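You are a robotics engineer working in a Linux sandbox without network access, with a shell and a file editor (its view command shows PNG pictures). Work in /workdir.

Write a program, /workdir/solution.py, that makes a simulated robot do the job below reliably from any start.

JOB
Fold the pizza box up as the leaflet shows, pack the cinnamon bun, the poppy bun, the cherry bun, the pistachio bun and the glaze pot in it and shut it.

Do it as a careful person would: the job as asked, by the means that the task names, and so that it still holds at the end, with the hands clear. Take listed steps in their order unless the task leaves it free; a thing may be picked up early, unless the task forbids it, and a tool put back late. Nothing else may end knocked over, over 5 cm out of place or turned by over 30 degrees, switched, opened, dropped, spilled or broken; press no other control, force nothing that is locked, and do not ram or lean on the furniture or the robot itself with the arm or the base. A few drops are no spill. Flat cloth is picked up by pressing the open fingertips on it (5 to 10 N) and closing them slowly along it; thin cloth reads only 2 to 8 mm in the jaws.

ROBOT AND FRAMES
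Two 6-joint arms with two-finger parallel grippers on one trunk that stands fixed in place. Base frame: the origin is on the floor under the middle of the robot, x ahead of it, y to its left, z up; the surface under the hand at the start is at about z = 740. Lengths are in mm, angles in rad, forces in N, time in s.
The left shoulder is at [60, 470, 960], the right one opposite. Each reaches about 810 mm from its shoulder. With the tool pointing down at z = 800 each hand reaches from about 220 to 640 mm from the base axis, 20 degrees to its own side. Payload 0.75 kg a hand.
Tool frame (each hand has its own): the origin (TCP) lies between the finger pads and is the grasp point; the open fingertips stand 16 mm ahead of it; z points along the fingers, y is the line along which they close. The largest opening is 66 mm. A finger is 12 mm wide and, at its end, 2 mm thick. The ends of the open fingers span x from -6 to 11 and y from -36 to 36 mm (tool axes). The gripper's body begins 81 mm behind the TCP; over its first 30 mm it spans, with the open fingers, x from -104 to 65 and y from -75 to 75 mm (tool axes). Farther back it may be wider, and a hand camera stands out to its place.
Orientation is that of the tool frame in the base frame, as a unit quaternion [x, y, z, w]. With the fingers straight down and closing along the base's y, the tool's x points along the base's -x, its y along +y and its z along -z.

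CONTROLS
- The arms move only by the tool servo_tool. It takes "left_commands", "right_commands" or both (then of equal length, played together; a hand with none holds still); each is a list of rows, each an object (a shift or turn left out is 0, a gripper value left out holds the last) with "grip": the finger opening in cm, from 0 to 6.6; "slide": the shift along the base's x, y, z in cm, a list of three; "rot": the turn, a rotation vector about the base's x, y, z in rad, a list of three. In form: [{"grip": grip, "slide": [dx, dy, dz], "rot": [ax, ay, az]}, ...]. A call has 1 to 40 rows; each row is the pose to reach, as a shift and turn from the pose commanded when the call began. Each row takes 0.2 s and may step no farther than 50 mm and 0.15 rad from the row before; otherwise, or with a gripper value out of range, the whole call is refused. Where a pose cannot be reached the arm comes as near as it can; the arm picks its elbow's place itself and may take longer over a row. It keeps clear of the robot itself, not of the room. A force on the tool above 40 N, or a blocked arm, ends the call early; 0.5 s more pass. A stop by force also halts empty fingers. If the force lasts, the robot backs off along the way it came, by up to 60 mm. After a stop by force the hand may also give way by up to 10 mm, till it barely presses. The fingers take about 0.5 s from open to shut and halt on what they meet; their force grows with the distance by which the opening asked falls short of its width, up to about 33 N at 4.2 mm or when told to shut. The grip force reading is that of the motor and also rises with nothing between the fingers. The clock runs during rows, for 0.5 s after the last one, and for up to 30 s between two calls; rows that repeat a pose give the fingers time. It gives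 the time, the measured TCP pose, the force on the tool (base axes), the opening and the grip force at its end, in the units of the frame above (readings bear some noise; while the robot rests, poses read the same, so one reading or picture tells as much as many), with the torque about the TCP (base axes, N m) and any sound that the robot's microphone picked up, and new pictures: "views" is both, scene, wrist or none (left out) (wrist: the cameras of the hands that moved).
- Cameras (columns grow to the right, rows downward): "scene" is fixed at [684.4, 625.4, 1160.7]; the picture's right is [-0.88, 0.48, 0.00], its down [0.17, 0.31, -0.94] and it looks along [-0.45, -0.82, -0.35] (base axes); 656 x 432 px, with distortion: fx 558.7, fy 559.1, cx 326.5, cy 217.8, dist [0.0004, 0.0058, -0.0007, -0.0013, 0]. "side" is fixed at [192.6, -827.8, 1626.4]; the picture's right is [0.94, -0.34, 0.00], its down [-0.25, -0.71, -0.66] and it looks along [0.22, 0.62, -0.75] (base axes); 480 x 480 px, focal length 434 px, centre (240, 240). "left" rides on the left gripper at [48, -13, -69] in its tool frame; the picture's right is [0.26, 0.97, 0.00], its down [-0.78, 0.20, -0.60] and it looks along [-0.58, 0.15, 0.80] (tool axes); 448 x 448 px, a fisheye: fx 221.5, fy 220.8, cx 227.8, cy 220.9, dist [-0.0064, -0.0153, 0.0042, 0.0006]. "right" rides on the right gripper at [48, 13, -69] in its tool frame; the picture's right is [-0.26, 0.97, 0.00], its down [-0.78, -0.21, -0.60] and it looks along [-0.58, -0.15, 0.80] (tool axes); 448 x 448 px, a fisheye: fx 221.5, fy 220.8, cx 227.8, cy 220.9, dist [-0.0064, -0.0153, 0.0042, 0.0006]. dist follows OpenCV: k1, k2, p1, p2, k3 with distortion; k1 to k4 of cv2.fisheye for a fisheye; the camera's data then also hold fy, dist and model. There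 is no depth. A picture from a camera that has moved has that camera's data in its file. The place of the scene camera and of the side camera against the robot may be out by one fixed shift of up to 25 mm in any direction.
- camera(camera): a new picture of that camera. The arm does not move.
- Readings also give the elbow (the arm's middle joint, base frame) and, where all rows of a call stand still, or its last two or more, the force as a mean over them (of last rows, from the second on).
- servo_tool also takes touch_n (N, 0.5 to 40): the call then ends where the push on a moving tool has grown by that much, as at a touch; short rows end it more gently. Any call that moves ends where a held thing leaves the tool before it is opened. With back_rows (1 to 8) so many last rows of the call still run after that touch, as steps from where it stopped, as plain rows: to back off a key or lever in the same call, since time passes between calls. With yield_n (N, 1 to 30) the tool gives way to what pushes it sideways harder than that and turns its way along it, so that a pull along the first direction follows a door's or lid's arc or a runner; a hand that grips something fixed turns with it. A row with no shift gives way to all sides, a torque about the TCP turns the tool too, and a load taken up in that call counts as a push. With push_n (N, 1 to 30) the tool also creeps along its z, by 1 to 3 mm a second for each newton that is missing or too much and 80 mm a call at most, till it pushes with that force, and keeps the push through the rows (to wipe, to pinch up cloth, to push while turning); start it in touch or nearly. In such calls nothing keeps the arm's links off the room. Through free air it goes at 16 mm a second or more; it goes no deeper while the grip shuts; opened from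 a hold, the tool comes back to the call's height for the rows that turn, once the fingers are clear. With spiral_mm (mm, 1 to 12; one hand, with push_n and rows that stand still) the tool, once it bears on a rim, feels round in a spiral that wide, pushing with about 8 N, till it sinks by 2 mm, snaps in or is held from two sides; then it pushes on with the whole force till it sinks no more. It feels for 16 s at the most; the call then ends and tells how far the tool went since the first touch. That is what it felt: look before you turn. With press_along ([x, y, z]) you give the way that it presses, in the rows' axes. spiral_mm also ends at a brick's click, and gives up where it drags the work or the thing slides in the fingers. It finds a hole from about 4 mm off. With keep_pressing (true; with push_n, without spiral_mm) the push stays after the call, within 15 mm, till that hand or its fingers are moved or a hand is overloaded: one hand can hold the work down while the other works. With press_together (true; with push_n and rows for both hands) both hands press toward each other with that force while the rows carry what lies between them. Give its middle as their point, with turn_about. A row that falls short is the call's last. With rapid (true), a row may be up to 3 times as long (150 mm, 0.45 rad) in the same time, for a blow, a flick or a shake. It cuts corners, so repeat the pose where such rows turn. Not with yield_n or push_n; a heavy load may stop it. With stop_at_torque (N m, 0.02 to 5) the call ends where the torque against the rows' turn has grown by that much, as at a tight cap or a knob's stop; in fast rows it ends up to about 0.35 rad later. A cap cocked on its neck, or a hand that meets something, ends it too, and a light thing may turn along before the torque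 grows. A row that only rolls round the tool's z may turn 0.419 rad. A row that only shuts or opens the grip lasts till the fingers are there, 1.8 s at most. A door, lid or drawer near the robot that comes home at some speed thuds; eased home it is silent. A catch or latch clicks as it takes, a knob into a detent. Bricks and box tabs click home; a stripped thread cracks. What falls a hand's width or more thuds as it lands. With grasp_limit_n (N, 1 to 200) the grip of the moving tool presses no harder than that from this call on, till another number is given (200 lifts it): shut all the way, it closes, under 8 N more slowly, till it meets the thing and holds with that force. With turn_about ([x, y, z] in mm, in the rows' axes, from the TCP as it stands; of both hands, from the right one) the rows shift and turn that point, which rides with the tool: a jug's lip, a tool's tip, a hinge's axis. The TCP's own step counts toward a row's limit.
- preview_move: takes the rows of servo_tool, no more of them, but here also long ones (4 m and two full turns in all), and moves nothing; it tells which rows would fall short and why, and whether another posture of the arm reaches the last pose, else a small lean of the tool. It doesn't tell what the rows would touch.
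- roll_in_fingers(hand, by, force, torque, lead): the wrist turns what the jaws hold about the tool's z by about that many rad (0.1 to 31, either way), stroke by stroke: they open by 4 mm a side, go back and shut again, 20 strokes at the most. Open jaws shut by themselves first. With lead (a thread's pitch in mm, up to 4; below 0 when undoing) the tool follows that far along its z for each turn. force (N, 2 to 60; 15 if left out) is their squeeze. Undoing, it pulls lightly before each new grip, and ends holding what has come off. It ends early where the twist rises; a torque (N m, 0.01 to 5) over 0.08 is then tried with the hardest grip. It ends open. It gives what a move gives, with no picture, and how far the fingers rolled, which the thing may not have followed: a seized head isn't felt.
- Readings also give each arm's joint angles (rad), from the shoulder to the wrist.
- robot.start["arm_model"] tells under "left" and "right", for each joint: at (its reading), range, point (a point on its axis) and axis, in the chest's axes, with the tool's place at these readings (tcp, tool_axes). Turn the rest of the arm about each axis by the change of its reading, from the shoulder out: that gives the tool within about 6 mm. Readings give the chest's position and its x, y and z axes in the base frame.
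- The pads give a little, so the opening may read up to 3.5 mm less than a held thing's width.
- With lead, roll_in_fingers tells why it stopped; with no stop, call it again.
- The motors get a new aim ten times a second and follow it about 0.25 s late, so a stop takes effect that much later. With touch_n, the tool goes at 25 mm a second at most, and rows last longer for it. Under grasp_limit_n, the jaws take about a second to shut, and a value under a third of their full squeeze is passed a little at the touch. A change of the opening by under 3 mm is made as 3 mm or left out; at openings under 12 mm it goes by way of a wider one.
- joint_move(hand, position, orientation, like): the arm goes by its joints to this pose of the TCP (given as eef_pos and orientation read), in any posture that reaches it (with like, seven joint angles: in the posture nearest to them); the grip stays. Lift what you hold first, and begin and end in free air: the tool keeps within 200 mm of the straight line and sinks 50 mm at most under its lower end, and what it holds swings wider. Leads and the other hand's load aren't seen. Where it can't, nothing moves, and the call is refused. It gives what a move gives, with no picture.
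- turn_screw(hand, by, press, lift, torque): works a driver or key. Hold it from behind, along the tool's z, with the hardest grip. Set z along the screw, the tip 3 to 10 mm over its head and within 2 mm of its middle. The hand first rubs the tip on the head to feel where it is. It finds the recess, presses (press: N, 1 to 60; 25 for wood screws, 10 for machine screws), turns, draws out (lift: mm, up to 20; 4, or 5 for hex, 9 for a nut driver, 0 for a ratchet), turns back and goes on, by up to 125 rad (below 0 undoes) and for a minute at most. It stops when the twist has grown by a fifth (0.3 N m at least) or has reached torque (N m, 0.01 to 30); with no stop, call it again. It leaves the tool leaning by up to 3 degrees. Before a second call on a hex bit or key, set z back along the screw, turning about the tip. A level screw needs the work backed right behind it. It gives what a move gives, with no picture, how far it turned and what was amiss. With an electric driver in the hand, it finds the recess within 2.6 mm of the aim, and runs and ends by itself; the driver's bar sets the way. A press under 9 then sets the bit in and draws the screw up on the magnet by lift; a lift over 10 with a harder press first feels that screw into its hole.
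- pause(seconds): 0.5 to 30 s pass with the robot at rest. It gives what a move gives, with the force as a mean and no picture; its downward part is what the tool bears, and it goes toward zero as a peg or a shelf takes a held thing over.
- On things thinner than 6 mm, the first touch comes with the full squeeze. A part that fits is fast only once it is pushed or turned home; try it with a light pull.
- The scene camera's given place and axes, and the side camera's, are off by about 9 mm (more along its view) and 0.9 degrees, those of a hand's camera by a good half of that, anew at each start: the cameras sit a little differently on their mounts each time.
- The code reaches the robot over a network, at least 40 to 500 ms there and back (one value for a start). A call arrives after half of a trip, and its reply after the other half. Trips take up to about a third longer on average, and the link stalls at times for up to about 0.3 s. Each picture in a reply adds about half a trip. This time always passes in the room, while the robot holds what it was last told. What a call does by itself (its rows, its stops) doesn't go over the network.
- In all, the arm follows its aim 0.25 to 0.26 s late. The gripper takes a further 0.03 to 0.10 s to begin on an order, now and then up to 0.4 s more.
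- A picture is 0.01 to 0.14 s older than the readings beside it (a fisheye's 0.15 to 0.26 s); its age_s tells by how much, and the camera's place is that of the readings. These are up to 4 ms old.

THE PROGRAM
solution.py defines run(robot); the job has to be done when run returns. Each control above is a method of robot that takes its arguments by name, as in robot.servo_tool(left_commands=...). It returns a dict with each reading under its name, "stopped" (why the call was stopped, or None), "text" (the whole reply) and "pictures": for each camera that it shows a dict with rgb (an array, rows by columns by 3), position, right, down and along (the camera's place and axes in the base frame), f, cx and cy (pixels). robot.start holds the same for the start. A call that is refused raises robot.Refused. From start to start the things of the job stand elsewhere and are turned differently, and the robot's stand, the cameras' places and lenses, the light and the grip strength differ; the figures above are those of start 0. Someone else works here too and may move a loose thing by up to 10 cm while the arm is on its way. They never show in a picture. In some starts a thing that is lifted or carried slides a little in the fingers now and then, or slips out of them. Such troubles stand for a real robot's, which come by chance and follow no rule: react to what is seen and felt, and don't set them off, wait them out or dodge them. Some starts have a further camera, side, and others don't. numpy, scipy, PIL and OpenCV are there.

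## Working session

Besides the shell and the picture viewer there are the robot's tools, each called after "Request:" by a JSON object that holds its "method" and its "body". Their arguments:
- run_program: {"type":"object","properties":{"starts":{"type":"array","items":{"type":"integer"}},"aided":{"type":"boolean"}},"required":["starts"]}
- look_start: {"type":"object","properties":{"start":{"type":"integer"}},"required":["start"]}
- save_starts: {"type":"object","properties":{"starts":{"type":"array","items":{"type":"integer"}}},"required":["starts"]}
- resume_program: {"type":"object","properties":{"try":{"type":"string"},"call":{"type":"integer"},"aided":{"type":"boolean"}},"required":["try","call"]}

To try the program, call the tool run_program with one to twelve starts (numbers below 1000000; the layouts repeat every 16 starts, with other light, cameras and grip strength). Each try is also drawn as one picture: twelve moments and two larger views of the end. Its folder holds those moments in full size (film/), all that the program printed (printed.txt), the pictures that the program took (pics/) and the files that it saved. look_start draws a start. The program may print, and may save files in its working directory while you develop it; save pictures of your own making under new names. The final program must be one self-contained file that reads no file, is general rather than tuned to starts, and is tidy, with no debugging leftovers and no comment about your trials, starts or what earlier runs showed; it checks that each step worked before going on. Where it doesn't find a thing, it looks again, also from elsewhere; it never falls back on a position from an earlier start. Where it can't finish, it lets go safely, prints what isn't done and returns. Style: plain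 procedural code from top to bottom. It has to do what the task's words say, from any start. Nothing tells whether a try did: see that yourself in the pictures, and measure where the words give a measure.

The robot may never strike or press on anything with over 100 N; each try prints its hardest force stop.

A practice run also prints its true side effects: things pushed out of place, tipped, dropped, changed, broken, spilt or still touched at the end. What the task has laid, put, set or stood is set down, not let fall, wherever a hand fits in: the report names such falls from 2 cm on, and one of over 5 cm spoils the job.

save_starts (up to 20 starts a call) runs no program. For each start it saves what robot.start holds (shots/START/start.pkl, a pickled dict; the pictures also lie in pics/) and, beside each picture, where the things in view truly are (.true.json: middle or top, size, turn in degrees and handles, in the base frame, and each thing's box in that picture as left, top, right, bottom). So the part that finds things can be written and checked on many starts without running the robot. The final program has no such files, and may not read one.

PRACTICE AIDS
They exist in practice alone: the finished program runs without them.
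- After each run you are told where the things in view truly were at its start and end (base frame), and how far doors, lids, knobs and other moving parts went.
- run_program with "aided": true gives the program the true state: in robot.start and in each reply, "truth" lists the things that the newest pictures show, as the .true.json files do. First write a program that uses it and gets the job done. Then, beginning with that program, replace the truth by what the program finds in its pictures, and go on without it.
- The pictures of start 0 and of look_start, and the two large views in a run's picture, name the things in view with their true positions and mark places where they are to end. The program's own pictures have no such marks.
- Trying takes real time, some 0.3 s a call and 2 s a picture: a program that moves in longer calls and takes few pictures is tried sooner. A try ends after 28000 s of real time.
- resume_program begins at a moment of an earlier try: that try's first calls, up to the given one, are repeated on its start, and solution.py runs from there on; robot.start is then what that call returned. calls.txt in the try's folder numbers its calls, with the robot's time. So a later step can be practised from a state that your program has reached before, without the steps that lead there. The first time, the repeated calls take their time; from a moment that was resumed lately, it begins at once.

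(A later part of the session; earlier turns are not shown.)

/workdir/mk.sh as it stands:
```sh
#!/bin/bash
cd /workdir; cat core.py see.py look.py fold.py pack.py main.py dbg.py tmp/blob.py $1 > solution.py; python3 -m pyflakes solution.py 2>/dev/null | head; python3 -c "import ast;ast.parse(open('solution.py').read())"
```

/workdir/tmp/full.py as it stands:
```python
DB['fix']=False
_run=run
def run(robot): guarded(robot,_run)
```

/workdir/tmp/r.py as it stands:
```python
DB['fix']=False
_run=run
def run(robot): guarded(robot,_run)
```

```bash
cd /workdir && cat core.py main.py dbg.py
```

```text
import re
from contextlib import suppress
from itertools import product
import numpy as np
import cv2
from scipy.ndimage import map_coordinates, gaussian_filter1d
from scipy.optimize import least_squares
from scipy.spatial.transform import Rotation

TABLE = 740.0
UP = np.array([0.0, 0.0, 1.0])
TIP = 16.0
JOINT_LO = np.array([-3.054, -1.815, 0.035, -3.054, -1.832, -3.054])
JOINT_HI = np.array([3.054, 1.221, 3.106, 3.054, 2.199, 3.054])
JOINT_STIFFNESS = np.array([150.0, 260.0, 430.0, 62.0, 100.0, 14.0])
GEAR_LOSS = np.array([0.0, 0.35, 0.35, 0.0, 0.0, 0.0])
SHOULDER = {"left": (60.0, 470.0), "right": (60.0, -470.0)}
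ARM = {}
NOW = {}


class Stuck(Exception):
    """The job can't be carried on."""


class Hindered(Exception):
    """A move was stopped, or is beyond the arm."""


def unit(v):
    v = np.asarray(v, float)
    return v / np.linalg.norm(v)


def rot_x(a):
    return np.array([[1, 0, 0], [0, np.cos(a), -np.sin(a)], [0, np.sin(a), np.cos(a)]])


def rot_y(a):
    return np.array([[np.cos(a), 0, np.sin(a)], [0, 1, 0], [-np.sin(a), 0, np.cos(a)]])


def rot_z(a):
    return np.array([[np.cos(a), -np.sin(a), 0], [np.sin(a), np.cos(a), 0], [0, 0, 1]])


def turn(rotvec):
    return Rotation.from_rotvec(rotvec).as_matrix()


def turn_between(R0, R1):
    return Rotation.from_matrix(R1 @ R0.T).as_rotvec()


def tool_axes(along, closing):
    z = unit(along)
    y = unit(np.asarray(closing, float) - z * (z @ closing))
    return np.column_stack([np.cross(y, z), y, z])


def forward(hand, q, jacobian=False):
    """Fingertip pose of an ideal arm at the joint angles q."""
    s = -1 if hand == "left" else 1
    shoulder = np.array([60.0, -470.0 * s, 960.0])
    R1 = rot_z(s * q[0])
    R2 = R1 @ rot_y(q[1])
    elbow = shoulder + R2 @ [59.7, 0, 300]
    R3 = R2 @ rot_y(q[2])
    wrist = elbow + 300 * R3[:, 2]
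    R4 = R3 @ rot_z(s * q[3])
    R = R4 @ rot_y(q[4]) @ rot_z(s * q[5])
    tip = wrist + (199.7 + TIP) * R[:, 2]
    if not jacobian:
        return tip, R
    axes = np.array([s * UP, R1[:, 1], R1[:, 1], s * R3[:, 2], R4[:, 1], s * R[:, 2]])
    return np.cross(axes, tip - np.array([shoulder, shoulder, elbow, wrist, wrist, wrist])).T


def inverse(hand, tip, R):
    """Joint angles of an ideal arm for a fingertip pose, or None beyond its reach."""
    s = -1 if hand == "left" else 1
    w = tip - (199.7 + TIP) * R[:, 2] - [60.0, -470.0 * s, 960.0]
    upper, fore, kink = np.hypot(59.7, 300), 300.0, np.arctan2(59.7, 300)
    c = (w @ w - upper ** 2 - fore ** 2) / (2 * upper * fore)
    if abs(c) > 1:
        return None
    bend, heading = np.arccos(c), np.arctan2(w[1], w[0])
    q2 = np.arctan2(np.hypot(w[0], w[1]), w[2]) - np.arctan2(fore * np.sin(bend), upper + fore * c) - kink
    M = (rot_z(heading) @ rot_y(q2 + bend + kink)).T @ R
    return np.array([s * heading, q2, bend + kink, s * np.arctan2(M[1, 2], M[0, 2]),
                     np.arccos(np.clip(M[2, 2], -1, 1)), s * np.arctan2(M[2, 1], -M[2, 0])])


def true_pose(hand, q=None, cal=None):
    """Calibrated fingertip pose. cal: joint offsets (6), shift of the arm (3), camera shift (3) and turn (3)."""
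    cal = ARM[hand]["cal"] if cal is None else cal
    tip, R = forward(hand, (ARM[hand]["q"] if q is None else q) + cal[:6])
    return tip + cal[6:9], R


def joints_for(hand, tip, R):
    cal = ARM[hand]["cal"]
    q = inverse(hand, np.asarray(tip, float) - cal[6:9], R)
    return None if q is None else q - cal[:6]


def joint_lag(hand, q, side):
    """Reading minus command that friction leaves; side is +1 for a joint that was rising, -1 for a falling one."""
    radius, lever = 306 * np.sin(q[1] + 0.196) + 300 * np.sin(q[1] + q[2]), -forward(hand, q, True)[2]
    rising = np.array([-2.7, 0.0254 * radius - 7.1, -2.7, 0.04 * lever[3] - 2.7, -3.5, -4.3])
    falling = np.array([2.7, 0.087 * radius + 3.9, 0.029 * lever[2] + 4.9, 0.05 * lever[3] + 1, 4.0, 2.2])
    return (rising * (1 + side) + falling * (1 - side)) / 2000


def take(reply):
    NOW["reply"] = reply
    NOW["clicks"] += sum(line.count("click") for line in reply["text"].split("\n") if line.startswith("heard"))
    for hand, arm in ARM.items():
        arm["q"] = np.array(reply[hand + "_joint angles"], float)[[0, 1, 3, 4, 5, 6]]
        arm["width"] = reply[hand + "_grip_width"]
    return reply


def in_rows(poses):
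    """Puts poses in between wherever a step from one to the next is too long for a row."""
    rows = {hand: [] for hand in poses}
    for i in range(len(next(iter(poses.values())))):
        ends = {hand: (poses[hand][i - 1] if i else ARM[hand]["sent"], poses[hand][i]) for hand in poses}
        parts = 1 + int(max(max(np.linalg.norm(b[0] - a[0]) / 48, np.linalg.norm(turn_between(a[1], b[1])) / 0.145) for a, b in ends.values()))
        for hand, (a, b) in ends.items():
            rows[hand] += [(a[0] + (b[0] - a[0]) * u, turn(turn_between(a[1], b[1]) * u) @ a[1], b[2]) for u in np.arange(1, parts + 1) / parts]
    return rows


def send(commands, carrying=False, **options):
    """Plays equally long lists of (joint command, opening) for one or both hands.
    Card that yields in the jaws reads as a lost hold, which counts only while something is carried."""
    rows = {hand: [forward(hand, q) + (grip,) for q, grip in steps] for hand, steps in commands.items()}
    rows = {hand: [(tip - TIP * R[:, 2], R, grip) for tip, R, grip in poses] for hand, poses in rows.items()}
    while all(rows.values()):
        rows, call, done = in_rows(rows), dict(options), 40
        for hand, poses in rows.items():
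            p0, R0 = ARM[hand]["sent"]
            call[hand + "_commands"] = [{"slide": ((p - p0) / 10).tolist(), "rot": turn_between(R0, R).tolist(), "grip": grip / 10}
                                        for p, R, grip in poses[:40]]
            ARM[hand]["sent"] = poses[:40][-1][:2]
        reply = take(NOW["robot"].servo_tool(**call))
        short = [hand for hand in ARM if reply["stopped"] or hand + " hand out of reach" in reply["text"]]
        for hand in short:
            ARM[hand]["sent"] = np.array(reply[hand + "_eef_pos"], float), Rotation.from_quat(reply[hand + "_orientation"]).as_matrix()
            ARM[hand]["unsure"] = True
        yielded = re.search(r"stopped in row (\d+).*held thing left", reply["text"])
        if yielded and not carrying:
            note("~")
            done = min(int(yielded.group(1)), len(next(iter(rows.values()))) - 1)
        elif short:
            note("SHORT %s" % [l[:130] for l in reply["text"].split("\n") if "out of reach" in l or "stopped" in l])
            for hand in short:
                ARM[hand]["aim"], ARM[hand]["trim"] = true_pose(hand), np.zeros(6)
            raise Hindered
        rows = {hand: poses[done:] for hand, poses in rows.items()}


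def step(tip, R, grip=None, force=None):
    return np.asarray(tip, float), R, grip, force


def follow(paths, **options):
    """Moves the hands along lists of steps, one a row, making up for joint friction and adding the forces asked.
    The fingers answer sooner than the arm, so they get their orders a row later."""
    count = max(len(path) + (path[-1][2] not in (None, path[-2][2] if len(path) > 1 else ARM[hand]["grip"])) for hand, path in paths.items())
    commands = {}
    for hand, path in paths.items():
        arm = ARM[hand]
        before = joints_for(hand, *arm["aim"])
        before = arm["q"] if before is None else before
        commands[hand] = []
        for tip, R, grip, force in path + path[-1:] * (count - len(path)):
            q = joints_for(hand, tip, R)
            if q is None:
                note("NOREACH")
                raise Hindered
            arm["side"] = np.clip(arm["side"] + (q - before) / 0.0015, -1, 1)
            arm["trim"] = arm["trim"] * np.exp(-np.abs(q - before) / 0.03)
            command = q - joint_lag(hand, q, arm["side"]) + arm["trim"]
            if force is not None:
                command = command + forward(hand, q, True).T @ force / 1000 / JOINT_STIFFNESS * (1 - GEAR_LOSS * arm["side"])
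            commands[hand].append((command, arm["grip"]))
            arm["grip"] = arm["grip"] if grip is None else float(np.clip(grip, 0, 66))
            before = q
        arm["aim"] = path[-1][:2]
    send(commands, **options)


def line(start, end, speed=120, grip=None, force=None):
    """Steps from one pose to another at about that many mm a second."""
    (p0, R0), (p1, R1) = start[:2], end[:2]
    p1, spin = np.asarray(p1, float), turn_between(R0, R1)
    count = int(np.ceil(max(np.linalg.norm(p1 - p0) / (0.2 * speed), np.linalg.norm(spin) / min(0.125, speed / 600), 0.5)))
    return [step(p0 + (p1 - p0) * u, turn(spin * u) @ R0, grip, force) for u in np.arange(1, count + 1) / count]


def move(hand, tip, R=None, speed=120, grip=None, force=None, hold=0, **options):
    aim = ARM[hand]["aim"]
    path = line(aim, (tip, aim[1] if R is None else R), speed, grip, force)
    follow({hand: path + path[-1:] * hold}, **options)


def wait(seconds):
    return take(NOW["robot"].pause(seconds=seconds))


def settle(hand, tolerance=1.2, tries=3):
    """In free air, trims the joint commands till the fingertips are at their aim."""
    arm = ARM[hand]
    for _ in range(tries):
        if np.linalg.norm(true_pose(hand)[0] - arm["aim"][0]) < tolerance:
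            return
        miss = joints_for(hand, *arm["aim"]) - arm["q"]
        off = np.abs(miss) > 0.0012
        onward = off & (miss * arm["side"] > 0)
        arm["trim"] = np.where(onward, arm["trim"] + np.clip(miss, -0.02, 0.02), np.where(off, 0, arm["trim"]))
        arm["side"] = np.where(off, np.sign(miss), arm["side"])
        follow({hand: [step(*arm["aim"])] * 2})


def jump(hand, tip, R):
    """Goes by the joints to a pose in free air; the commanded pose is known exactly afterwards."""
    arm = ARM[hand]
    q = joints_for(hand, tip, R)
    arm["side"], arm["trim"] = np.sign(q - arm["q"]), np.zeros(6)
    command = q - joint_lag(hand, q, arm["side"])
    p, Rc = forward(hand, command)
    p = p - TIP * Rc[:, 2]
    try:
        take(NOW["robot"].joint_move(hand=hand, position=p.tolist(), orientation=Rotation.from_matrix(Rc).as_quat().tolist(),
                                     like=np.insert(command, 2, 0).tolist()))
    except NOW["robot"].Refused:
        note("REFUSED")
        return
    arm["sent"], arm["aim"], arm["unsure"] = (p, Rc), (np.asarray(tip, float), R), False


def begin(robot):
    NOW.update(robot=robot, clicks=0)
    for hand in ("left", "right"):
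        ARM[hand] = {"cal": np.zeros(15), "side": np.zeros(6), "trim": np.zeros(6), "grip": 66.0, "unsure": True}
    take(robot.start)
    for hand, arm in ARM.items():
        arm["aim"] = true_pose(hand)
        arm["sent"] = (arm["aim"][0] - TIP * arm["aim"][1][:, 2], arm["aim"][1])
        picture, R = robot.start["pictures"][hand], Rotation.from_quat(robot.start[hand + "_orientation"]).as_matrix()
        axes = Rotation.from_matrix(np.column_stack([picture[key] for key in ("right", "down", "along")])).as_matrix()
        arm["mount"] = R.T @ axes, R.T @ np.subtract(picture["position"], robot.start[hand + "_eef_pos"]) - TIP * UP


# Balls that cover a hand, in tool axes from its fingertips, with their radii.
HAND_BALLS = np.array([(0, 34, -26, 25), (0, -34, -26, 25), (0, 30, -92, 51), (0, -30, -92, 51), (-82, 0, -135, 37), (56, 0, -96, 13), (0, 0, -171, 44)], float)


def body_gap(tip, R):
    """How far a hand keeps from the robot's bench and from the feet of its arms."""
    x, y, z = (tip + HAND_BALLS[:, :3] @ R.T).T
    beside, above = np.array([x - 180, np.hypot(x - 60, np.abs(y) - 470) - 112]), np.array([z - 842, z - 905])
    return (np.where(np.minimum(beside, above) > 0, np.hypot(beside, above), np.maximum(beside, above)) - HAND_BALLS[:, 3]).min()


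def leeway(hand, path):
    """How well a path can be followed: the least distance from a joint's end in rad, below zero if it can't."""
    least, before = 1.0, None
    for tip, R in (s[:2] for s in path):
        q = joints_for(hand, tip, R)
        if q is None or (before is not None and np.abs(q - before).max() > 2.0):
            return -1.0
        least = min(least, (q - JOINT_LO).min() - 0.06, (JOINT_HI - q).min() - 0.06, q[4] - 0.25, (q[2] - 0.35) / 2, body_gap(tip, R) / 100)
        before = q
    return least


def travel(hand, tip, R, grip=None, height=TABLE + 130, carrying=False):
    """Up, across at a safe height and down to a pose in free air. On the way across all joints turn evenly."""
    (here, R_here), there = ARM[hand]["aim"][:2], np.asarray(tip, float)
    up, over = np.r_[here[:2], max(height, here[2])], np.r_[there[:2], max(height, there[2])]
    first, last = (next((q for q in (joints_for(hand, high + (low - high) * u, axes) for u in (0, 0.3, 0.6, 1)) if q is not None), None)
                   for high, low, axes in ((up, here, R_here), (over, there, R)))
    if first is None or last is None:
        raise Hindered
    (up, _), (over, _) = true_pose(hand, first), true_pose(hand, last)
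    pace = 0.5 if carrying else 1
    count = int(max(np.linalg.norm(over - up) / 40, np.abs(last - first).max() / 0.13) / pace) + 1
    across = []
    for u in np.arange(1, count + 1) / count:
        point, axes = true_pose(hand, first + (last - first) * u)
        raised = np.r_[point[:2], max(point[2], up[2] + (over[2] - up[2]) * u)]
        across.append(step(point if joints_for(hand, raised, axes) is None else raised, axes, grip))
    rise = line((here, R_here), (up, R_here), 150 * pace)
    if ARM[hand]["unsure"]:
        follow({hand: rise}, carrying=carrying)
        jump(hand, up, R_here)
        rise = []
    follow({hand: rise + across + line((over, R), (there, R), 150 * pace, grip)}, carrying=carrying)


def draw_back(hand):
    """A hand that is down at its work opens a little and backs out, along its fingers or else by the shoulder."""
    arm = ARM[hand]
    tip, R = arm["aim"] = true_pose(hand)
    for end in ((tip - 50 * R[:, 2], R), true_pose(hand, arm["q"] - [0, 0.12, 0, 0, 0, 0])) if tip[2] < TABLE + 200 else ():
        with suppress(Hindered):
            return follow({hand: [step(*arm["aim"], arm["width"] + 12)] * 4 + line(arm["aim"], end, 50)})


def attempt(work, *details):
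    """Does a piece of work and tells whether it ran to its end; if not, the hands draw back."""
    with suppress(Hindered):
        work(*details)
        return True
    for hand in ("right", "left"):
        draw_back(hand)
    return False


def raise_sides():
    for name in ("right side", "left side"):
        raise_flap(name, 80, 52, 11)


def turn_ears_in():
    for name in ("right front ear", "left front ear", "left back ear", "right back ear"):
        turn_ear_in(name)


def roll_front():
    raise_flap("wall top", 52, 15, 6)
    checkpoint("roll")
    lock_front()


def raise_lid_flaps():
    raise_flap("flap", 77, 52, 11)
    for name in ("right wing", "left wing"):
        raise_flap(name, 84, 56, 11)
    make_room("front wall", [("clear", x, -118) for x in (-90, 0, 90)], 5, lid_ease, 1000, 0.3)


def run(robot):
    steps = [("finding the blank", find_box), ("raising the sides", raise_sides), ("turning the ears in", turn_ears_in),
             ("rolling the front wall over", roll_front), ("folding the lid's wings and flap", raise_lid_flaps),
             ("packing the buns and the pot", pack), ("shutting the box", close_box)]
    begin(robot)
    draw_blank()
    try:
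        while steps:
            steps[0][1]()
            steps.pop(0)
            checkpoint(steps[0][1].__name__ if steps else "end")
    except Stuck as reason:
        print("Stopped, as %s. Not done: %s." % (reason, ", ".join(words for words, _ in steps)))
    for hand in ARM:
        park(hand)

import pickle, traceback, base64, zlib, time
np.set_printoptions(precision=1,suppress=True,linewidth=200)
_pr=print
def print(*a,**k):
    with open('notes.txt','a') as f: _pr(*a,**k,file=f)
TR={};LOG=[];DB={'calls':0,'gauge':(0j,1+0j),'fresh':[],'heard':[],'tag':None,'fix':True,'cp':{}}
def alias(n):
    n=n[10:]
    return 'flap' if 'flap' in n else n.replace('lid wing','wing')
def short(n): return ''.join(w[0] for w in n.split())
class Spy:
    def __init__(s,r): s.r=r; s.start=r.start; s.Refused=r.Refused; s.got(r.start)
    def got(s,o):
        if 'truth' in o:
            DB['fresh']=[t['name'] for t in o['truth']]
            for t in o['truth']: TR[t['name']]={**t,'call':DB['calls']}
        DB['heard']+=[l[7:] for l in o.get('text','').split('\n') if l.startswith('heard')]
    def __getattr__(s,name):
        def call(**k):
            DB['calls']+=1; o=getattr(s.r,name)(**k); s.got(o)
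            if name!='camera': DB['moved']=DB['calls']
            if name=='camera' and k['camera'] in ARM:
                hand=k['camera']; p=o['pictures'][hand]
                LOG.append(dict(hand=hand,q=ARM[hand]['q'].copy(),cal=ARM[hand]['cal'].copy(),mount=ARM[hand]['mount'],tag=DB['tag'],truth=dict(TR),fresh=DB['fresh'],call=DB['calls'],gauge=DB['gauge'],
                    box=(BOX['at'].copy(),BOX['yaw']),angle=dict(ANGLE),t=NOW['reply']['time_s'],pic={**{k:v for k,v in p.items() if k!='rgb'},'png':cv2.imencode('.png',p['rgb'])[1]}))
            return o
        return call
def dump(): pickle.dump(LOG,open('log.pkl','wb')); pickle.dump(DB['cp'],open('cp.pkl','wb'))
def true_angles(): return {alias(k):t['now'] for k,t in TR.items() if 'now' in t}
def mine(p): return DB['gauge'][0]+DB['gauge'][1]*complex(*p[:2])
def true_box(since):
    A=true_angles(); loc={'pizza box':0,'pizza box right side':91.5,'pizza box left side':-91.5,'pizza box front wall':-96.5j,'pizza box back wall':96.5j}
    if abs(A.get('back wall',0))<3 and abs(A.get('lid',0))<3: loc.update({'pizza box lid':149.7j,'pizza box lid flap':333.2j,'pizza box right lid wing':87+241.5j,'pizza box left lid wing':-87+241.5j})
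    P=[(v,mine(TR[k].get('pivot',TR[k]['centre']))) for k,v in loc.items() if k in TR and TR[k]['call']>=since]
    if len(P)<2: return None
    a,b=np.array(P).T; r=((b-b.mean())*np.conj(a-a.mean())).sum(); r/=abs(r); c=b.mean()-r*a.mean()
    return np.array([c.real,c.imag,TABLE]),np.angle(r)%(2*np.pi)
def tangle(name):
    A=true_angles()
    return A.get(name,0)+(0.88*A.get('inner wall',0) if name=='wall top' and ANGLE['inner wall']<.1 else 0)
def note(tag,what=None):
    A=true_angles(); a=''
    if isinstance(what,tuple) and what[0]=='look': DB['tag']=what[1]; DB['since']=DB['calls']+1; return
    if isinstance(what,tuple) and what[0]=='thing':
        f=what[1]; G=[(k,mine(TR[k]['centre'])-complex(*f[:2])) for k in GOODS if k in TR]
        if G:
            k,e=min(G,key=lambda g:abs(g[1])); my=[n for n in THINGS if THINGS[n] is f]
            a='%s:%.0f,%.0f,%.0f%s'%(k[:3],-e.real,-e.imag,f[2]+(14 if 'pot' in k else 12)-TR[k]['centre'][2],'' if my==[k] else '!NAME')
    elif what=='heard': a=str(DB['heard']); DB['heard']=[]
    elif not TR or what is None: pass
    elif what=='roll': a='%.0f/%.0f/%.0f'%tuple(A.get(k,0) for k in ('front wall','wall top','inner wall'))
    elif what=='lid': a=':'+'/'.join('%.0f'%A.get(k,-99) for k in ('back wall','lid','flap','right wing','left wing'))
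    elif isinstance(what,tuple):
        s='right' if what[0]>0 else 'left'; a='%.0f/%.0f'%(A.get('%s %s ear'%(s,'front' if what[1]<0 else 'back'),0),A.get(s+' side',0))
    elif what=='wall top': a='=%.0f/%.0f'%(A.get('wall top',0),A.get('inner wall',0))
    else: a='=%.0f'%tangle(what)
    print(tag+a,end=' ')
_track=track
def track(views,ranges,*a,**k):
    ok=_track(views,ranges,*a,**k); LOG[-1].update(ranges=ranges,nviews=len(views),since=DB.get('since',0))
    print('\n|'+' '.join('%s %.0f'%(short(n),np.degrees(ANGLE[n]))+('(%.0f)'%tangle(n) if TR else '') for n in ranges),'f%.0f/%d'%(100*NOW['fit'][0],NOW['fit'][1]),end=' ')
    tb=true_box(DB.get('since',0)) if TR else None
    if tb:
        c=on_box(*np.mean(PANELS[DB['tag']][1],0)) if DB['tag'] in PANELS else BOX['at']
        e=c-tb[0]-rot_z(tb[1]-BOX['yaw'])@(c-BOX['at']); print('e%.1f,%.1f,%.1f'%(e[0],e[1],np.degrees(BOX['yaw']-tb[1])),end=' ')
        if DB['fix'] and np.linalg.norm(e)>6: BOX['at'],BOX['yaw']=tb; print('FIXBOX',end=' '); ok=True
    if TR and DB['fix']:
        for n in PANELS:
            key=[k for k in TR if alias(k)==n and TR[k]['call']>=DB.get('since',0)]
            if key and n!='inner wall' and n in ranges and abs(np.degrees(ANGLE[n])-tangle(n))>(6 if n in ranges else 12): print('FIX %s %.0f>%.0f'%(short(n),np.degrees(ANGLE[n]),tangle(n)),end=' '); ANGLE[n]=np.radians(tangle(n))
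    return ok
_calibrate=calibrate
def calibrate(hand,*a):
    DB['tag']='cal'; since=DB['calls']; vs=_calibrate(hand,*a); c=ARM[hand]['cal']
    print('\ncal',np.degrees(c[:6]),c[6:12],np.degrees(c[12:]),end=' ')
    if TR and hand=='right' and vs:
        DB['gauge']=(0j,1+0j); at,yaw=true_box(since); r=np.exp(1j*(BOX['yaw']-yaw)); DB['gauge']=(complex(*BOX['at'][:2])-r*complex(*at[:2]),r)
        print('gauge',BOX['at'][:2]-at[:2],'%.1f'%np.degrees(BOX['yaw']-yaw),end=' ')
    return vs
def checkpoint(tag):
    wait(0.5)
    DB['cp'][tag]=DB['calls'],zlib.compress(pickle.dumps((ARM,BOX,ANGLE,{k:np.float16(v) for k,v in CHART.items()},DB['gauge'],NOW['usual fit'])))
    print('\nCP %s call %d t=%.0f box %d,%d y%.0f'%(tag,DB['calls'],NOW['reply']['time_s'],*BOX['at'][:2],np.degrees(BOX['yaw'])),end=' ')
def restore(robot,blob):
    NOW['robot']=robot; NOW['reply']=robot.start; NOW['usual fit']=.48; NOW['clicks']=0; draw_blank(); a,b,c,d,DB['gauge'],u=pickle.loads(zlib.decompress(base64.b64decode(blob)))
    NOW['usual fit']=float(u) if isinstance(u,(float,np.floating)) else .48; ARM.update({h:{'unsure':False,**v} for h,v in a.items()}); BOX.update(b); ANGLE.update(c); CHART.update({k:np.float32(v) for k,v in d.items()})
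def er(h,tag=''):
    p,R=true_pose(h); f=lambda v:','.join('%.0f'%x for x in v); print(tag,h[0],'e',f(p-ARM[h]['aim'][0]),'F',f(NOW['reply'][h+'_force']),'w',ARM[h]['width'],end=' |')
def guarded(robot,f):
    try: f(Spy(robot))
    except Stuck as e: print('\nSTUCK',e)
    except Exception: print(traceback.format_exc()[-700:])
    dump()
def diag(name,tag=''):
    p,R=true_pose('right'); (x,y),(dx,dy)=FLAPS[name][:2]; out=box_way(dx,dy); c=on_box(x,y); w=ARM['right']['width']
    f=sorted([p+R@[3.5-5*np.tanh(12*R[2,0]),s*w/2,0] for s in (1,-1)],key=lambda v:v@out); F=np.array(NOW['reply']['right_force'])
    print('\n%s tl%.0f in %.1f,%.1f out %.1f,%.1f w%.1f g%.0f F%.0f,%.0f a%.1f'%(tag,1000*tilt_at(name),(f[0]-c)@out,f[0][2]-TABLE,(f[1]-c)@out,f[1][2]-TABLE,w,NOW['reply']['right_gripper_force'],F@out,F[2],tangle(name)),end=' ')
```

```bash
cd /workdir && cp tmp/full.py tmp/r.py && ./mk.sh tmp/r.py && cat see.py look.py
```

```text
BOX = {"at": np.array([0.0, 0.0, TABLE]), "yaw": np.pi}
CARD = 3.0
OPEN = 66.0


def whole(half):
    return half + [(-x, y) for x, y in half[::-1]]


# The blank, laid flat with the floor's middle at the origin and the lid toward +y: each panel's parent and its
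# outline, which begins and ends at the ends of its crease.
PANELS = {"floor": (None, whole([(91.5, -96.5), (91.5, 96.5)])),
          "front wall": ("floor", whole([(91.5, -96.5), (91.5, -149.5)])),
          "wall top": ("front wall", whole([(88.7, -149.5), (88.7, -156.3)])),
          "inner wall": ("wall top", whole([(88.7, -156.3), (86, -206), (67, -206), (66, -209), (34, -209), (33, -206)])),
          "back wall": ("floor", whole([(91.5, 96.5), (91.5, 149.7)])),
          "lid": ("back wall", whole([(87, 149.7), (87, 333.4)])),
          "flap": ("lid", whole([(81.5, 333.4), (70, 377.7)]))}
for word, sign in (("right", 1), ("left", -1)):
    for part, parent, outline in (
            ("side", "floor", [(91.5, -93.3), (144.5, -93.3), (144.5, 93.3), (91.5, 93.3)]),
            ("front ear", word + " side", [(94, -93.3), (94, -152.5), (132.5, -152.5), (142.5, -133), (142.5, -93.3)]),
            ("back ear", word + " side", [(94, 93.3), (94, 152.5), (132.5, 152.5), (142.5, 133), (142.5, 93.3)]),
            ("wing", "lid", [(87, 156.5), (97, 159.5), (107, 168.5), (115, 180.5), (131.5, 206.5), (131.5, 309.5), (87, 326.5)])):
        PANELS[word + " " + part] = (parent, [(sign * x, y) for x, y in outline])
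ANGLE = dict.fromkeys(PANELS, 0.0)
BLANK = {}
CAL_SPREAD = np.array([0.02, 0.01, 0.02, 0.04, 0.04, 0.04, 6, 6, 3, 6, 6, 6, 0.02, 0.02, 0.02])


def on_box(x, y, z=0.0):
    return BOX["at"] + rot_z(BOX["yaw"]) @ [x, y, z]


def box_way(x, y, z=0.0):
    return rot_z(BOX["yaw"]) @ [x, y, z]


def draw_blank():
    """Draws the flat blank as a map of panels and spreads marks along its cut edges and creases."""
    label, marks, hinges = np.full((1200, 640), -1, np.int32), [], []
    for index, (parent, outline) in enumerate(PANELS.values()):
        cv2.fillPoly(label, [np.round(2 * np.array(outline) + [320, 430]).astype(np.int32)], index)
    for index, (name, (parent, outline)) in enumerate(PANELS.items()):
        corners = np.c_[outline, np.zeros(len(outline))]
        children = [i for i, panel in enumerate(PANELS.values()) if panel[0] == name]
        for i, (a, b) in enumerate(zip(corners, np.roll(corners, -1, 0))):
            out = np.cross(unit(b - a), UP) * np.sign(cv2.contourArea(np.float32(outline), True))
            crease, count = i == len(corners) - 1, int(np.linalg.norm(b - a) / 7)
            for point in (a + (b - a) * (k + 0.5) / count for k in range(count)):
                column, row = np.round(2 * (point + 1.2 * out)[:2] + [320, 430]).astype(int)
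                if label[row, column] not in children:
                    marks.append((index, list(PANELS).index(parent) if crease and parent else index, point, out))
        hinges.append((a, np.cross(UP, out)))
    BLANK.update(zip(("panel", "partner", "point", "out"), map(np.array, zip(*marks))), label=label, hinges=hinges)


def panel_frames():
    """Axes and origin of each panel's middle plane, such that flat coordinates hold in it."""
    frames = {None: (rot_z(BOX["yaw"]), BOX["at"] + CARD / 2 * UP)}
    for (name, (parent, _)), (point, axis) in zip(PANELS.items(), BLANK["hinges"]):
        R, origin = frames[parent]
        folded = R @ cv2.Rodrigues(axis * ANGLE[name])[0]
        frames[name] = folded, origin + (R - folded) @ point
    return map(np.array, zip(*(frames[name] for name in PANELS)))


def eye(view):
    """Axes and place of the camera that took a picture."""
    arm = ARM[view["hand"]]
    tip, R = true_pose(view["hand"], view["q"])
    axes = R @ arm["mount"][0] @ cv2.Rodrigues(arm["cal"][12:])[0]
    return axes @ cv2.Rodrigues(view["nudge"][3:])[0], tip + R @ (arm["mount"][1] + arm["cal"][9:12]) + axes @ view["nudge"][:3]


def pixels(view, points):
    axes, place = eye(view)
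    x, y, z = np.moveaxis((points - place) @ axes, -1, 0)
    lens, radius = view["lens"], np.hypot(x, y) + 1e-9
    angle = np.minimum(np.arctan2(radius, z), 1.5)
    scale = angle * np.polyval(np.r_[lens["dist"][::-1], 1], angle ** 2) / radius
    return np.stack([lens["cx"] + lens["f"] * x * scale, lens["cy"] + lens["fy"] * y * scale], -1)


def sample(image, at):
    return map_coordinates(image, [at[..., 1], at[..., 0]], order=1)


def as_view(hand, q, picture):
    """Card is yellower than wood, which shows in "tint" whatever the shade; "free" is what the black hands leave of the picture."""
    rgb = picture["rgb"]
    logs = np.log(cv2.GaussianBlur(rgb.astype(np.float32), (0, 0), 0.7) + 4)
    red, green, blue = np.moveaxis(logs, -1, 0)
    black = ((red < np.log(48)) | ((red < np.log(85)) & (red - blue < 0.42))).astype(np.uint8)
    black = cv2.dilate(cv2.morphologyEx(black, cv2.MORPH_OPEN, np.ones((5, 5))), np.ones((7, 7)))
    return {"hand": hand, "q": q, "nudge": np.zeros(6), "lens": picture, "logs": logs, "free": np.float32(1 - black),
            "tint": green - red - 0.45 * (blue - green), "light": (red + green) / 2}


def card_depth(place, points):
    """How far before these points (behind them, if below zero) the line of sight from a place first meets card."""
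    axes, origins = panel_frames()
    start = np.einsum("pi,pij->pj", place - origins, axes)[:, None]
    ways = np.einsum("ni,pij->pnj", points - place, axes)
    part = -start[..., 2] / np.where(np.abs(ways[..., 2]) < 1e-6, 1e-6, ways[..., 2])
    column, row = np.moveaxis(np.clip(2 * (start + part[..., None] * ways)[..., :2] + [320.5, 430.5], 0, [639, 1199]).astype(int), -1, 0)
    met = (BLANK["label"][row, column] == np.arange(len(PANELS))[:, None]) & (part > 0)
    return (1 - np.where(met, part, np.inf).min(0)) * np.linalg.norm(points - place, axis=1)


def mark_points(index, face):
    """Marks of the blank on the card's inner (+1) or outer (-1) face; at a crease, where the two panels' faces meet."""
    axes, origins = panel_frames()
    own, normal, other = BLANK["panel"][index], axes[BLANK["panel"][index], :, 2], axes[BLANK["partner"][index], :, 2]
    mitre = (normal + other) / np.maximum(1 + (normal * other).sum(1), 0.7)[:, None]
    return origins[own] + np.einsum("nij,nj->ni", axes[own], BLANK["point"][index]) + CARD / 2 * face[:, None] * mitre


def visible_marks(view, names=PANELS):
    """The marks on these panels that a picture should show: their numbers, the face on which they show, their pixels,
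    the picture's direction across the edge, and whether card stands there against something else."""
    index = np.flatnonzero(np.isin(BLANK["panel"], [list(PANELS).index(name) for name in names]))
    axes, place = next(panel_frames())[BLANK["panel"][index]], eye(view)[1]
    middle, out = mark_points(index, np.zeros(len(index))), np.einsum("nij,nj->ni", axes, BLANK["out"][index])
    across = np.cross(np.cross(out, axes[:, :, 2]), middle - place)
    across *= (np.sign((across * out).sum(1)) / np.linalg.norm(across, axis=1))[:, None]
    bare = np.isinf(card_depth(place, middle + 4 * across)) & (BLANK["partner"][index] == BLANK["panel"][index])
    face = np.sign((np.where(bare[:, None], across, place - middle) * axes[:, :, 2]).sum(1))
    points = mark_points(index, face)
    at = pixels(view, points)
    along = pixels(view, points + np.cross(out, axes[:, :, 2])) - at
    normal = along[:, ::-1] * [-1, 1] / np.linalg.norm(along, axis=1)[:, None]
    normal *= np.sign(((pixels(view, points + across) - at) * normal).sum(1))[:, None]
    facing = np.abs(((place - middle) * axes[:, :, 2]).sum(1)) / np.linalg.norm(place - middle, axis=1)
    keep = (card_depth(place, points + across) < 2 + 2 / (facing + 0.1)) & (sample(view["free"], at) > 0.99) & (np.linalg.norm(along, axis=1) > 0.2)
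    keep &= (facing > 0.08) & (bare | (points[:, 2] > TABLE + 0.4 * CARD))
    return index[keep], face[keep], at[keep], normal[keep], bare[keep]


def edges_across(view, at, normal, bare, reach):
    """Offsets, up to reach pixels either way, and strengths of the edges found across each mark."""
    offsets = np.arange(-reach - 3, reach + 3.1, 0.5)
    grid = at[:, None, None] + offsets[:, None, None] * normal[:, None, None] + np.arange(-3, 3.1, 1.5)[:, None] * (normal[:, ::-1] * [-1, 1])[:, None, None]
    tint, light = sample(view["tint"], grid).mean(2), sample(view["light"], grid).mean(2)
    shading = np.maximum(gaussian_filter1d(light, 2.6, order=2) / 0.003, np.abs(gaussian_filter1d(light, 2.0, order=1)) / 0.02)
    strength = np.maximum(np.where(bare[:, None], -gaussian_filter1d(tint, 2.4, order=1) / 0.006, shading), 0)
    before, here, after = strength[:, 5:-7], strength[:, 6:-6], strength[:, 7:-5]
    peak = (here > before) & (here >= after) & (sample(view["free"], grid[:, 6:-6, 2]) > 0.99)
    return offsets[6:-6] + peak * 0.25 * (before - after) / np.minimum(before - 2 * here + after, -1e-9), peak * here ** 3 / (0.4 + here ** 3)


def agreement(views, names=PANELS, blur=1.0):
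    """For each mark of these panels in sight, how well an edge in the picture bears it out, from 0 to 1."""
    rates = []
    for view in views:
        offsets, strengths = edges_across(view, *visible_marks(view, names)[2:], int(2.5 * blur + 1))
        rates.append((strengths * np.exp(-0.5 * (offsets / blur) ** 2)).max(1))
    return np.concatenate(rates)


def fit_edges(views, unknowns, blurs, names=PANELS):
    """Adjusts unknowns, given as (holder, key, expected value, spread), till the box's edges lie on those in the pictures."""
    spread = np.array([unknown[3] for unknown in unknowns])
    for blur in blurs:
        marks = [visible_marks(view, names) for view in views]
        found = [edges_across(view, *seen[2:], int(2.5 * blur + 1)) for view, seen in zip(views, marks)]
        offsets, strengths = (np.concatenate(part) for part in zip(*found))
        slopes = []
        for holder, key, _, size in unknowns:
            holder[key] += size / 1000
            slopes.append(np.concatenate([((pixels(view, mark_points(index, face)) - at) * normal).sum(1) * 1000
                                          for view, (index, face, at, normal, _) in zip(views, marks)]))
            holder[key] -= size / 1000
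        slopes, change = np.array(slopes).T, np.zeros(len(unknowns))
        pull = np.array([expected - holder[key] for holder, key, expected, _ in unknowns]) / spread
        for _ in range(5):
            weights = strengths * np.exp(-0.5 * ((offsets - (slopes @ change)[:, None]) / blur) ** 2)
            total = weights.sum(1)
            weighted = slopes.T * (total / (total + 0.15) / (2 * blur) ** 2)
            change = np.linalg.solve(weighted @ slopes + np.eye(len(change)), weighted @ ((weights * offsets).sum(1) / (total + 1e-9)) + pull)
        for (holder, key, _, size), part in zip(unknowns, change):
            holder[key] += part * size


def box_unknowns():
    return [(BOX["at"], 0, BOX["at"][0], 30.0), (BOX["at"], 1, BOX["at"][1], 30.0), (BOX, "yaw", BOX["yaw"], 0.2)]


def nudge_unknowns(views, shift, swing):
    return [(view["nudge"], i, 0.0, shift if i < 3 else swing) for view in views for i in range(6)]


def search_box(views, reach, swing, stride, count=1):
    """The places and turns, around the box's last known one, with the best contrast of tint along its outline."""
    steps = np.arange(-reach, reach + 1, stride)
    shifts = np.stack(np.meshgrid(steps, steps, [0]), -1).reshape(-1, 1, 3)
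    turns, score, places = np.arange(-swing, swing + 1e-3, stride / 220), 0, []
    for view in views:
        index = np.arange(0, len(BLANK["panel"]), 2)
        middle = mark_points(index, np.zeros(len(index)))
        out = stride * np.einsum("nij,nj->ni", next(panel_frames())[BLANK["panel"][index]], BLANK["out"][index])
        place = eye(view)[1] if reach < 150 else BOX["at"] + 1e4 * UP
        outline = np.isinf(card_depth(place, middle + out)) & np.isfinite(card_depth(place, middle - out))
        tint, rates = np.where(view["free"] > 0, cv2.GaussianBlur(view["tint"], (0, 0), 1.2), np.nan), []
        for angle in turns:
            inside, outside = (pixels(view, (points[outline] - BOX["at"]) @ rot_z(angle).T + BOX["at"] + shifts) for points in (middle - out, middle + out))
            inside, outside = (cv2.remap(tint, np.float32(at), None, cv2.INTER_NEAREST, borderValue=np.nan) for at in (inside, outside))
            rates.append(np.nansum(np.clip((inside - outside) / 0.07, -1, 1) - 0.2, axis=1))
        score = score + np.array(rates)
    for _ in range(count):
        i, j = np.unravel_index(score.argmax(), score.shape)
        places.append({"at": BOX["at"] + shifts[j, 0], "yaw": (BOX["yaw"] + turns[i]) % (2 * np.pi)})
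        score[np.hypot(200 * (turns - turns[i])[:, None], np.linalg.norm(shifts[:, 0] - shifts[j, 0], axis=1)) < 2.6 * stride] = -np.inf
    return places


def view_pose(target, slope, heading, distance):
    """The pose from which a hand's camera sees a point clear of the fingers; slope is the run of its sight per unit of fall."""
    R = tool_axes(np.r_[0.7 * np.asarray(slope), -1], (np.cos(heading), np.sin(heading), 0)) @ rot_y(0.12)
    return target - distance * unit(np.r_[slope, -1]) - R @ [48, 0, -85], R


def can_view(hand, pose):
    (tip, R), (other, R_other) = pose, ARM["left" if hand == "right" else "right"]["aim"][:2]
    apart = min(np.linalg.norm(tip - a * R[:, 2] - other + b * R_other[:, 2]) for a, b in product((0, 130, 215), repeat=2))
    return tip[2] > TABLE + 90 and 260 < tip[0] < 420 + (tip[2] - TABLE) and apart > 230 and leeway(hand, [pose, (tip + 30 * UP, R)]) > 0.03


def photograph(hand, pose=None):
    if pose:
        attempt(travel, hand, *pose, OPEN)
    wait(0.6)
    return as_view(hand, ARM[hand]["q"], NOW["robot"].camera(camera=hand)["pictures"][hand])


def park(hand):
    place = np.array([340, 400 if hand == "left" else -480, TABLE + 220])
    for _ in range(3):
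        if np.linalg.norm(ARM[hand]["aim"][0] - place) > 1:
            attempt(travel, hand, place, tool_axes(-UP, (0, 1, 0)))


def use_hand(hand):
    park("left" if hand == "right" else "right")
    return hand


def align(view):
    """Shifts the camera of a picture, whose place is known only roughly, till it shows the box where that is thought to be.
    Tells how well it then does."""
    (axes, place), fits = eye(view), []
    for guess in [BOX] + search_box([view], 60, 0.1, 10, 4):
        back = rot_z(BOX["yaw"] - guess["yaw"])
        view["nudge"][:] = np.r_[(BOX["at"] + back @ (place - guess["at"]) - place) @ axes, turn_between(np.eye(3), axes.T @ back @ axes)]
        fit_edges([view], nudge_unknowns([view], 20, 0.06), (14, 10, 7, 5, 3, 2, 1.5))
        rates = agreement([view])
        fits.append((rates.sum() / max(len(rates), 150), tuple(view["nudge"])))
        if fits[-1][0] > 0.5:
            break
    view["nudge"][:] = max(fits)[1]
    return max(fits)[0]


def calibrate(hand, span, count):
    """Learns how a hand and its camera truly lie from pictures of the box, taken from many sides; span is the stretch of
    the box to look at. The right hand also settles where the box is. Returns the pictures, or none if they disagree."""
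    arm, views, chance = ARM[hand], [], np.random.default_rng(0)
    unknowns = [(arm["cal"], i, 0.0, spread) for i, spread in enumerate(CAL_SPREAD)] + (box_unknowns() if hand == "right" else [])
    for _ in range(2 * count):
        poses = [view_pose(on_box(chance.uniform(-40, 40), chance.uniform(*span)), chance.uniform(-0.75, 0.75, 2),
                           chance.uniform(0, 2 * np.pi), chance.uniform(215, 300)) for _ in range(150)]
        poses = [pose for pose in poses if can_view(hand, pose) and abs(joints_for(hand, *pose)[5]) < 2.3][:25]
        taken = np.array([view["q"] for view in views] or [arm["q"]])
        view = photograph(hand, max(poses, key=lambda pose: np.linalg.norm((joints_for(hand, *pose) - taken) * [3, 3, 2, 2, 2, 0.6], axis=1).min()))
        fit = align(view)
        note("%.0f" % (100 * fit))
        if fit > 0.3:
            views.append(view)
        if len(views) == count:
            break
    if len(views) < count:
        return []
    alone = np.array([agreement([view]).mean() for view in views])
    for slack, blurs in ((4, (2, 2)), (1, (2, 1.5, 1.2, 1))):
        fit_edges(views, unknowns + nudge_unknowns(views, 0.5 * slack, 0.003 * slack), blurs)
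    together = np.array([agreement([view]).mean() for view in views]) / alone
    note("\n%s" % np.round(100 * np.sort(together)[:5]))
    if (together < 0.75).sum() > 2 or (np.abs(arm["cal"]) > 5 * CAL_SPREAD).any():
        arm["cal"][:], views = 0, []
    arm["aim"] = true_pose(hand)
    return views


def family(name):
    """A panel and all that hangs on it."""
    return [name] + [member for child, (parent, _) in PANELS.items() if parent == name for member in family(child)]


def scan_angle(views, name, low, high):
    """Sets a crease to the angle, in degrees between low and high, that the pictures bear out best."""
    rated = []
    for ANGLE[name] in np.radians(np.arange(low, high + 1, 3)):
        rated.append(((agreement(views, family(name), 1.5) - 0.3).sum(), ANGLE[name]))
    ANGLE[name] = max(rated)[1]


def track(views, ranges):
    """Fits the box's place and its creases to pictures; the creases in ranges may have changed a lot. Tells whether it fits."""
    place, angles, fits = dict(BOX), dict(ANGLE), []
    steady = [name for name in PANELS if not any(name in family(loose) for loose in ranges)]
    for search in ((36, 0.11, 6), None, (120, 0.5, 10, 5)):
        BOX.update(place)
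        ANGLE.update(angles)
        for guess in search_box(views, *search) if search else [place]:
            BOX.update(guess, at=guess["at"].copy())
            ANGLE.update(angles)
            for view in views:
                view["nudge"][:] = 0
            fit_edges(views, box_unknowns(), (9, 6, 4, 2.5, 1.5), steady)
            for name, (low, high) in ranges.items():
                scan_angle(views, name, low, high)
            creases = [(ANGLE, name, angle, 0.1 if name in ranges else 0.04) for name, angle in ANGLE.items() if name in ranges or angle > 0.05]
            fit_edges(views, box_unknowns() + creases + nudge_unknowns(views, 0.7, 0.004), (2.5, 1.5, 1.2, 1))
            rates = agreement(views)
            fits.append((rates.sum() / max(len(rates), 100) / NOW["usual fit"], len(fits), dict(BOX), dict(ANGLE)))
            if fits[-1][0] > 0.88:
                break
        if max(fits)[0] > 0.88:
            break
    fit, _, found, found_angles = max(fits)
    NOW["fit"] = fit, len(fits)
    BOX.update(found if fit > 0.72 else place)
    ANGLE.update(found_angles if fit > 0.72 else angles)
    NOW["usual fit"] *= fit ** 0.3 if fit > 0.72 else 1
    return fit > 0.72


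def take_views(hand, target, slopes, distance=250):
    """Pictures of a point from about these directions, or from the nearest different ones that the hand can get to."""
    views, used = [], []
    shifts = sorted(product(np.arange(-6, 7) / 4, repeat=2), key=np.linalg.norm)
    for wanted in slopes:
        for slope in wanted[:2] + shifts:
            if np.linalg.norm(slope) < 1.1 and all(np.linalg.norm(slope - other) > 0.5 for other in used):
                poses = [view_pose(target, slope, heading, distance + further) for heading in np.arange(12) * np.pi / 6 for further in (0, 50)]
                poses = [pose for pose in poses if can_view(hand, pose)]
                if poses:
                    views.append(photograph(hand, min(poses, key=lambda pose: pose[0][2] / 400 + np.abs(joints_for(hand, *pose) - ARM[hand]["q"]).max() / 10)))
                    used.append(slope)
                    break
    return views


def look_at(name, ranges=None, busy=False):
    """Finds the box again from two pictures of one of its panels, and that panel's angle; looks from elsewhere if need be.
    The left hand makes way unless it is busy."""
    hand = "right" if busy else use_hand("right")
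    ranges = {name: (0, 105)} if ranges is None else ranges
    outline = np.array(PANELS[name][1])
    for distance, spin in ((250, 0), (330, 0.8), (330, -2.4)):
        target = on_box(*np.clip(outline.mean(0), [-100, -110], [100, 340]), 15)
        out = rot_z(spin) @ box_way(*np.cross(BLANK["hinges"][list(PANELS).index(name)][1], UP))
        along = np.cross(UP, out)
        along *= np.sign(along[:2] @ (target[:2] - SHOULDER[hand]))
        note("", ("look", name))
        views = take_views(hand, target, (-0.65 * out + 0.15 * along, 0.3 * out + 0.6 * along), distance)
        if views and track(views, ranges):
            return views
    raise Stuck("the box is not to be seen")


GROUND = np.stack(np.meshgrid(np.arange(100, 800, 4.0), np.arange(-900, 500, 4.0), [TABLE]), -1)[:, :, 0]
CHART = {}


def chart_table(views):
    """Maps how far each spot lies inside the table's edge, and how far from anything but the box that is on it."""
    hues, under = [], np.zeros(GROUND.shape[:2], bool)
    for view in views:
        at, place = np.float32(pixels(view, GROUND)), eye(view)[1]
        card = np.isfinite(card_depth(place, GROUND.reshape(-1, 3))).reshape(under.shape)
        card = cv2.dilate(card.astype(np.uint8), np.ones((5, 5))) > 0
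        hidden = card | (sample(view["free"], at) < 0.99) | (np.linalg.norm(GROUND - place, axis=2) > 2.2 * (place[2] - TABLE))
        hues.append(np.ma.array(np.diff(cv2.remap(view["logs"], at, None, cv2.INTER_LINEAR)), mask=np.dstack([hidden] * 2)))
        under |= card
    hue = np.ma.median(np.ma.stack(hues), 0).filled(np.nan)
    wood = (np.abs(hue - np.nanmedian(hue[under], 0) + [0, 0.05]) < [0.11, 0.18]).all(2)
    parts = cv2.connectedComponents(cv2.morphologyEx(wood.astype(np.uint8), cv2.MORPH_OPEN, np.ones((4, 4))) | (under & np.isnan(hue[..., 0])))[1]
    joined = parts == np.bincount(parts[parts > 0]).argmax()
    table = cv2.fillConvexPoly(np.zeros(under.shape, np.uint8), cv2.convexHull(cv2.findNonZero((joined & wood).astype(np.uint8))), 1)
    things = cv2.morphologyEx(cv2.erode(table, np.ones((7, 7))) & ~joined, cv2.MORPH_OPEN, np.ones((3, 3)))
    CHART["inside"] = 4 * (cv2.distanceTransform(table, cv2.DIST_L2, 5) - cv2.distanceTransform(1 - table, cv2.DIST_L2, 5))
    CHART["clear"] = 4 * (cv2.distanceTransform(1 - things, cv2.DIST_L2, 5) - cv2.distanceTransform(things, cv2.DIST_L2, 5))


def charted(kind, points):
    return sample(CHART[kind] + 500, (points[..., :2] - GROUND[0, 0, :2]) / 4) - 500


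def find_box():
    """Finds the flat blank, calibrates the right hand against it and charts the table."""
    hand, down = use_hand("right"), tool_axes(-UP, (0, 1, 0)) @ rot_y(-0.1)
    for middle in (-200, -120, -280, -200):
        survey = [photograph(hand, (np.array([400, y, TABLE + 290]), down @ rot_x(roll))) for y, roll in ((-450, 0.1), (-130, -0.35), (middle, 0))]
        BOX.update(at=np.array([420.0, middle + 50, TABLE]), yaw=np.pi)
        BOX.update(search_box(survey[2:], 220, np.pi, 14)[0])
        views = calibrate(hand, (-100, 250), 13)
        if views:
            NOW["usual fit"] = agreement(views).mean()
            return chart_table(survey + views)
    raise Stuck("the blank is not to be seen")
```

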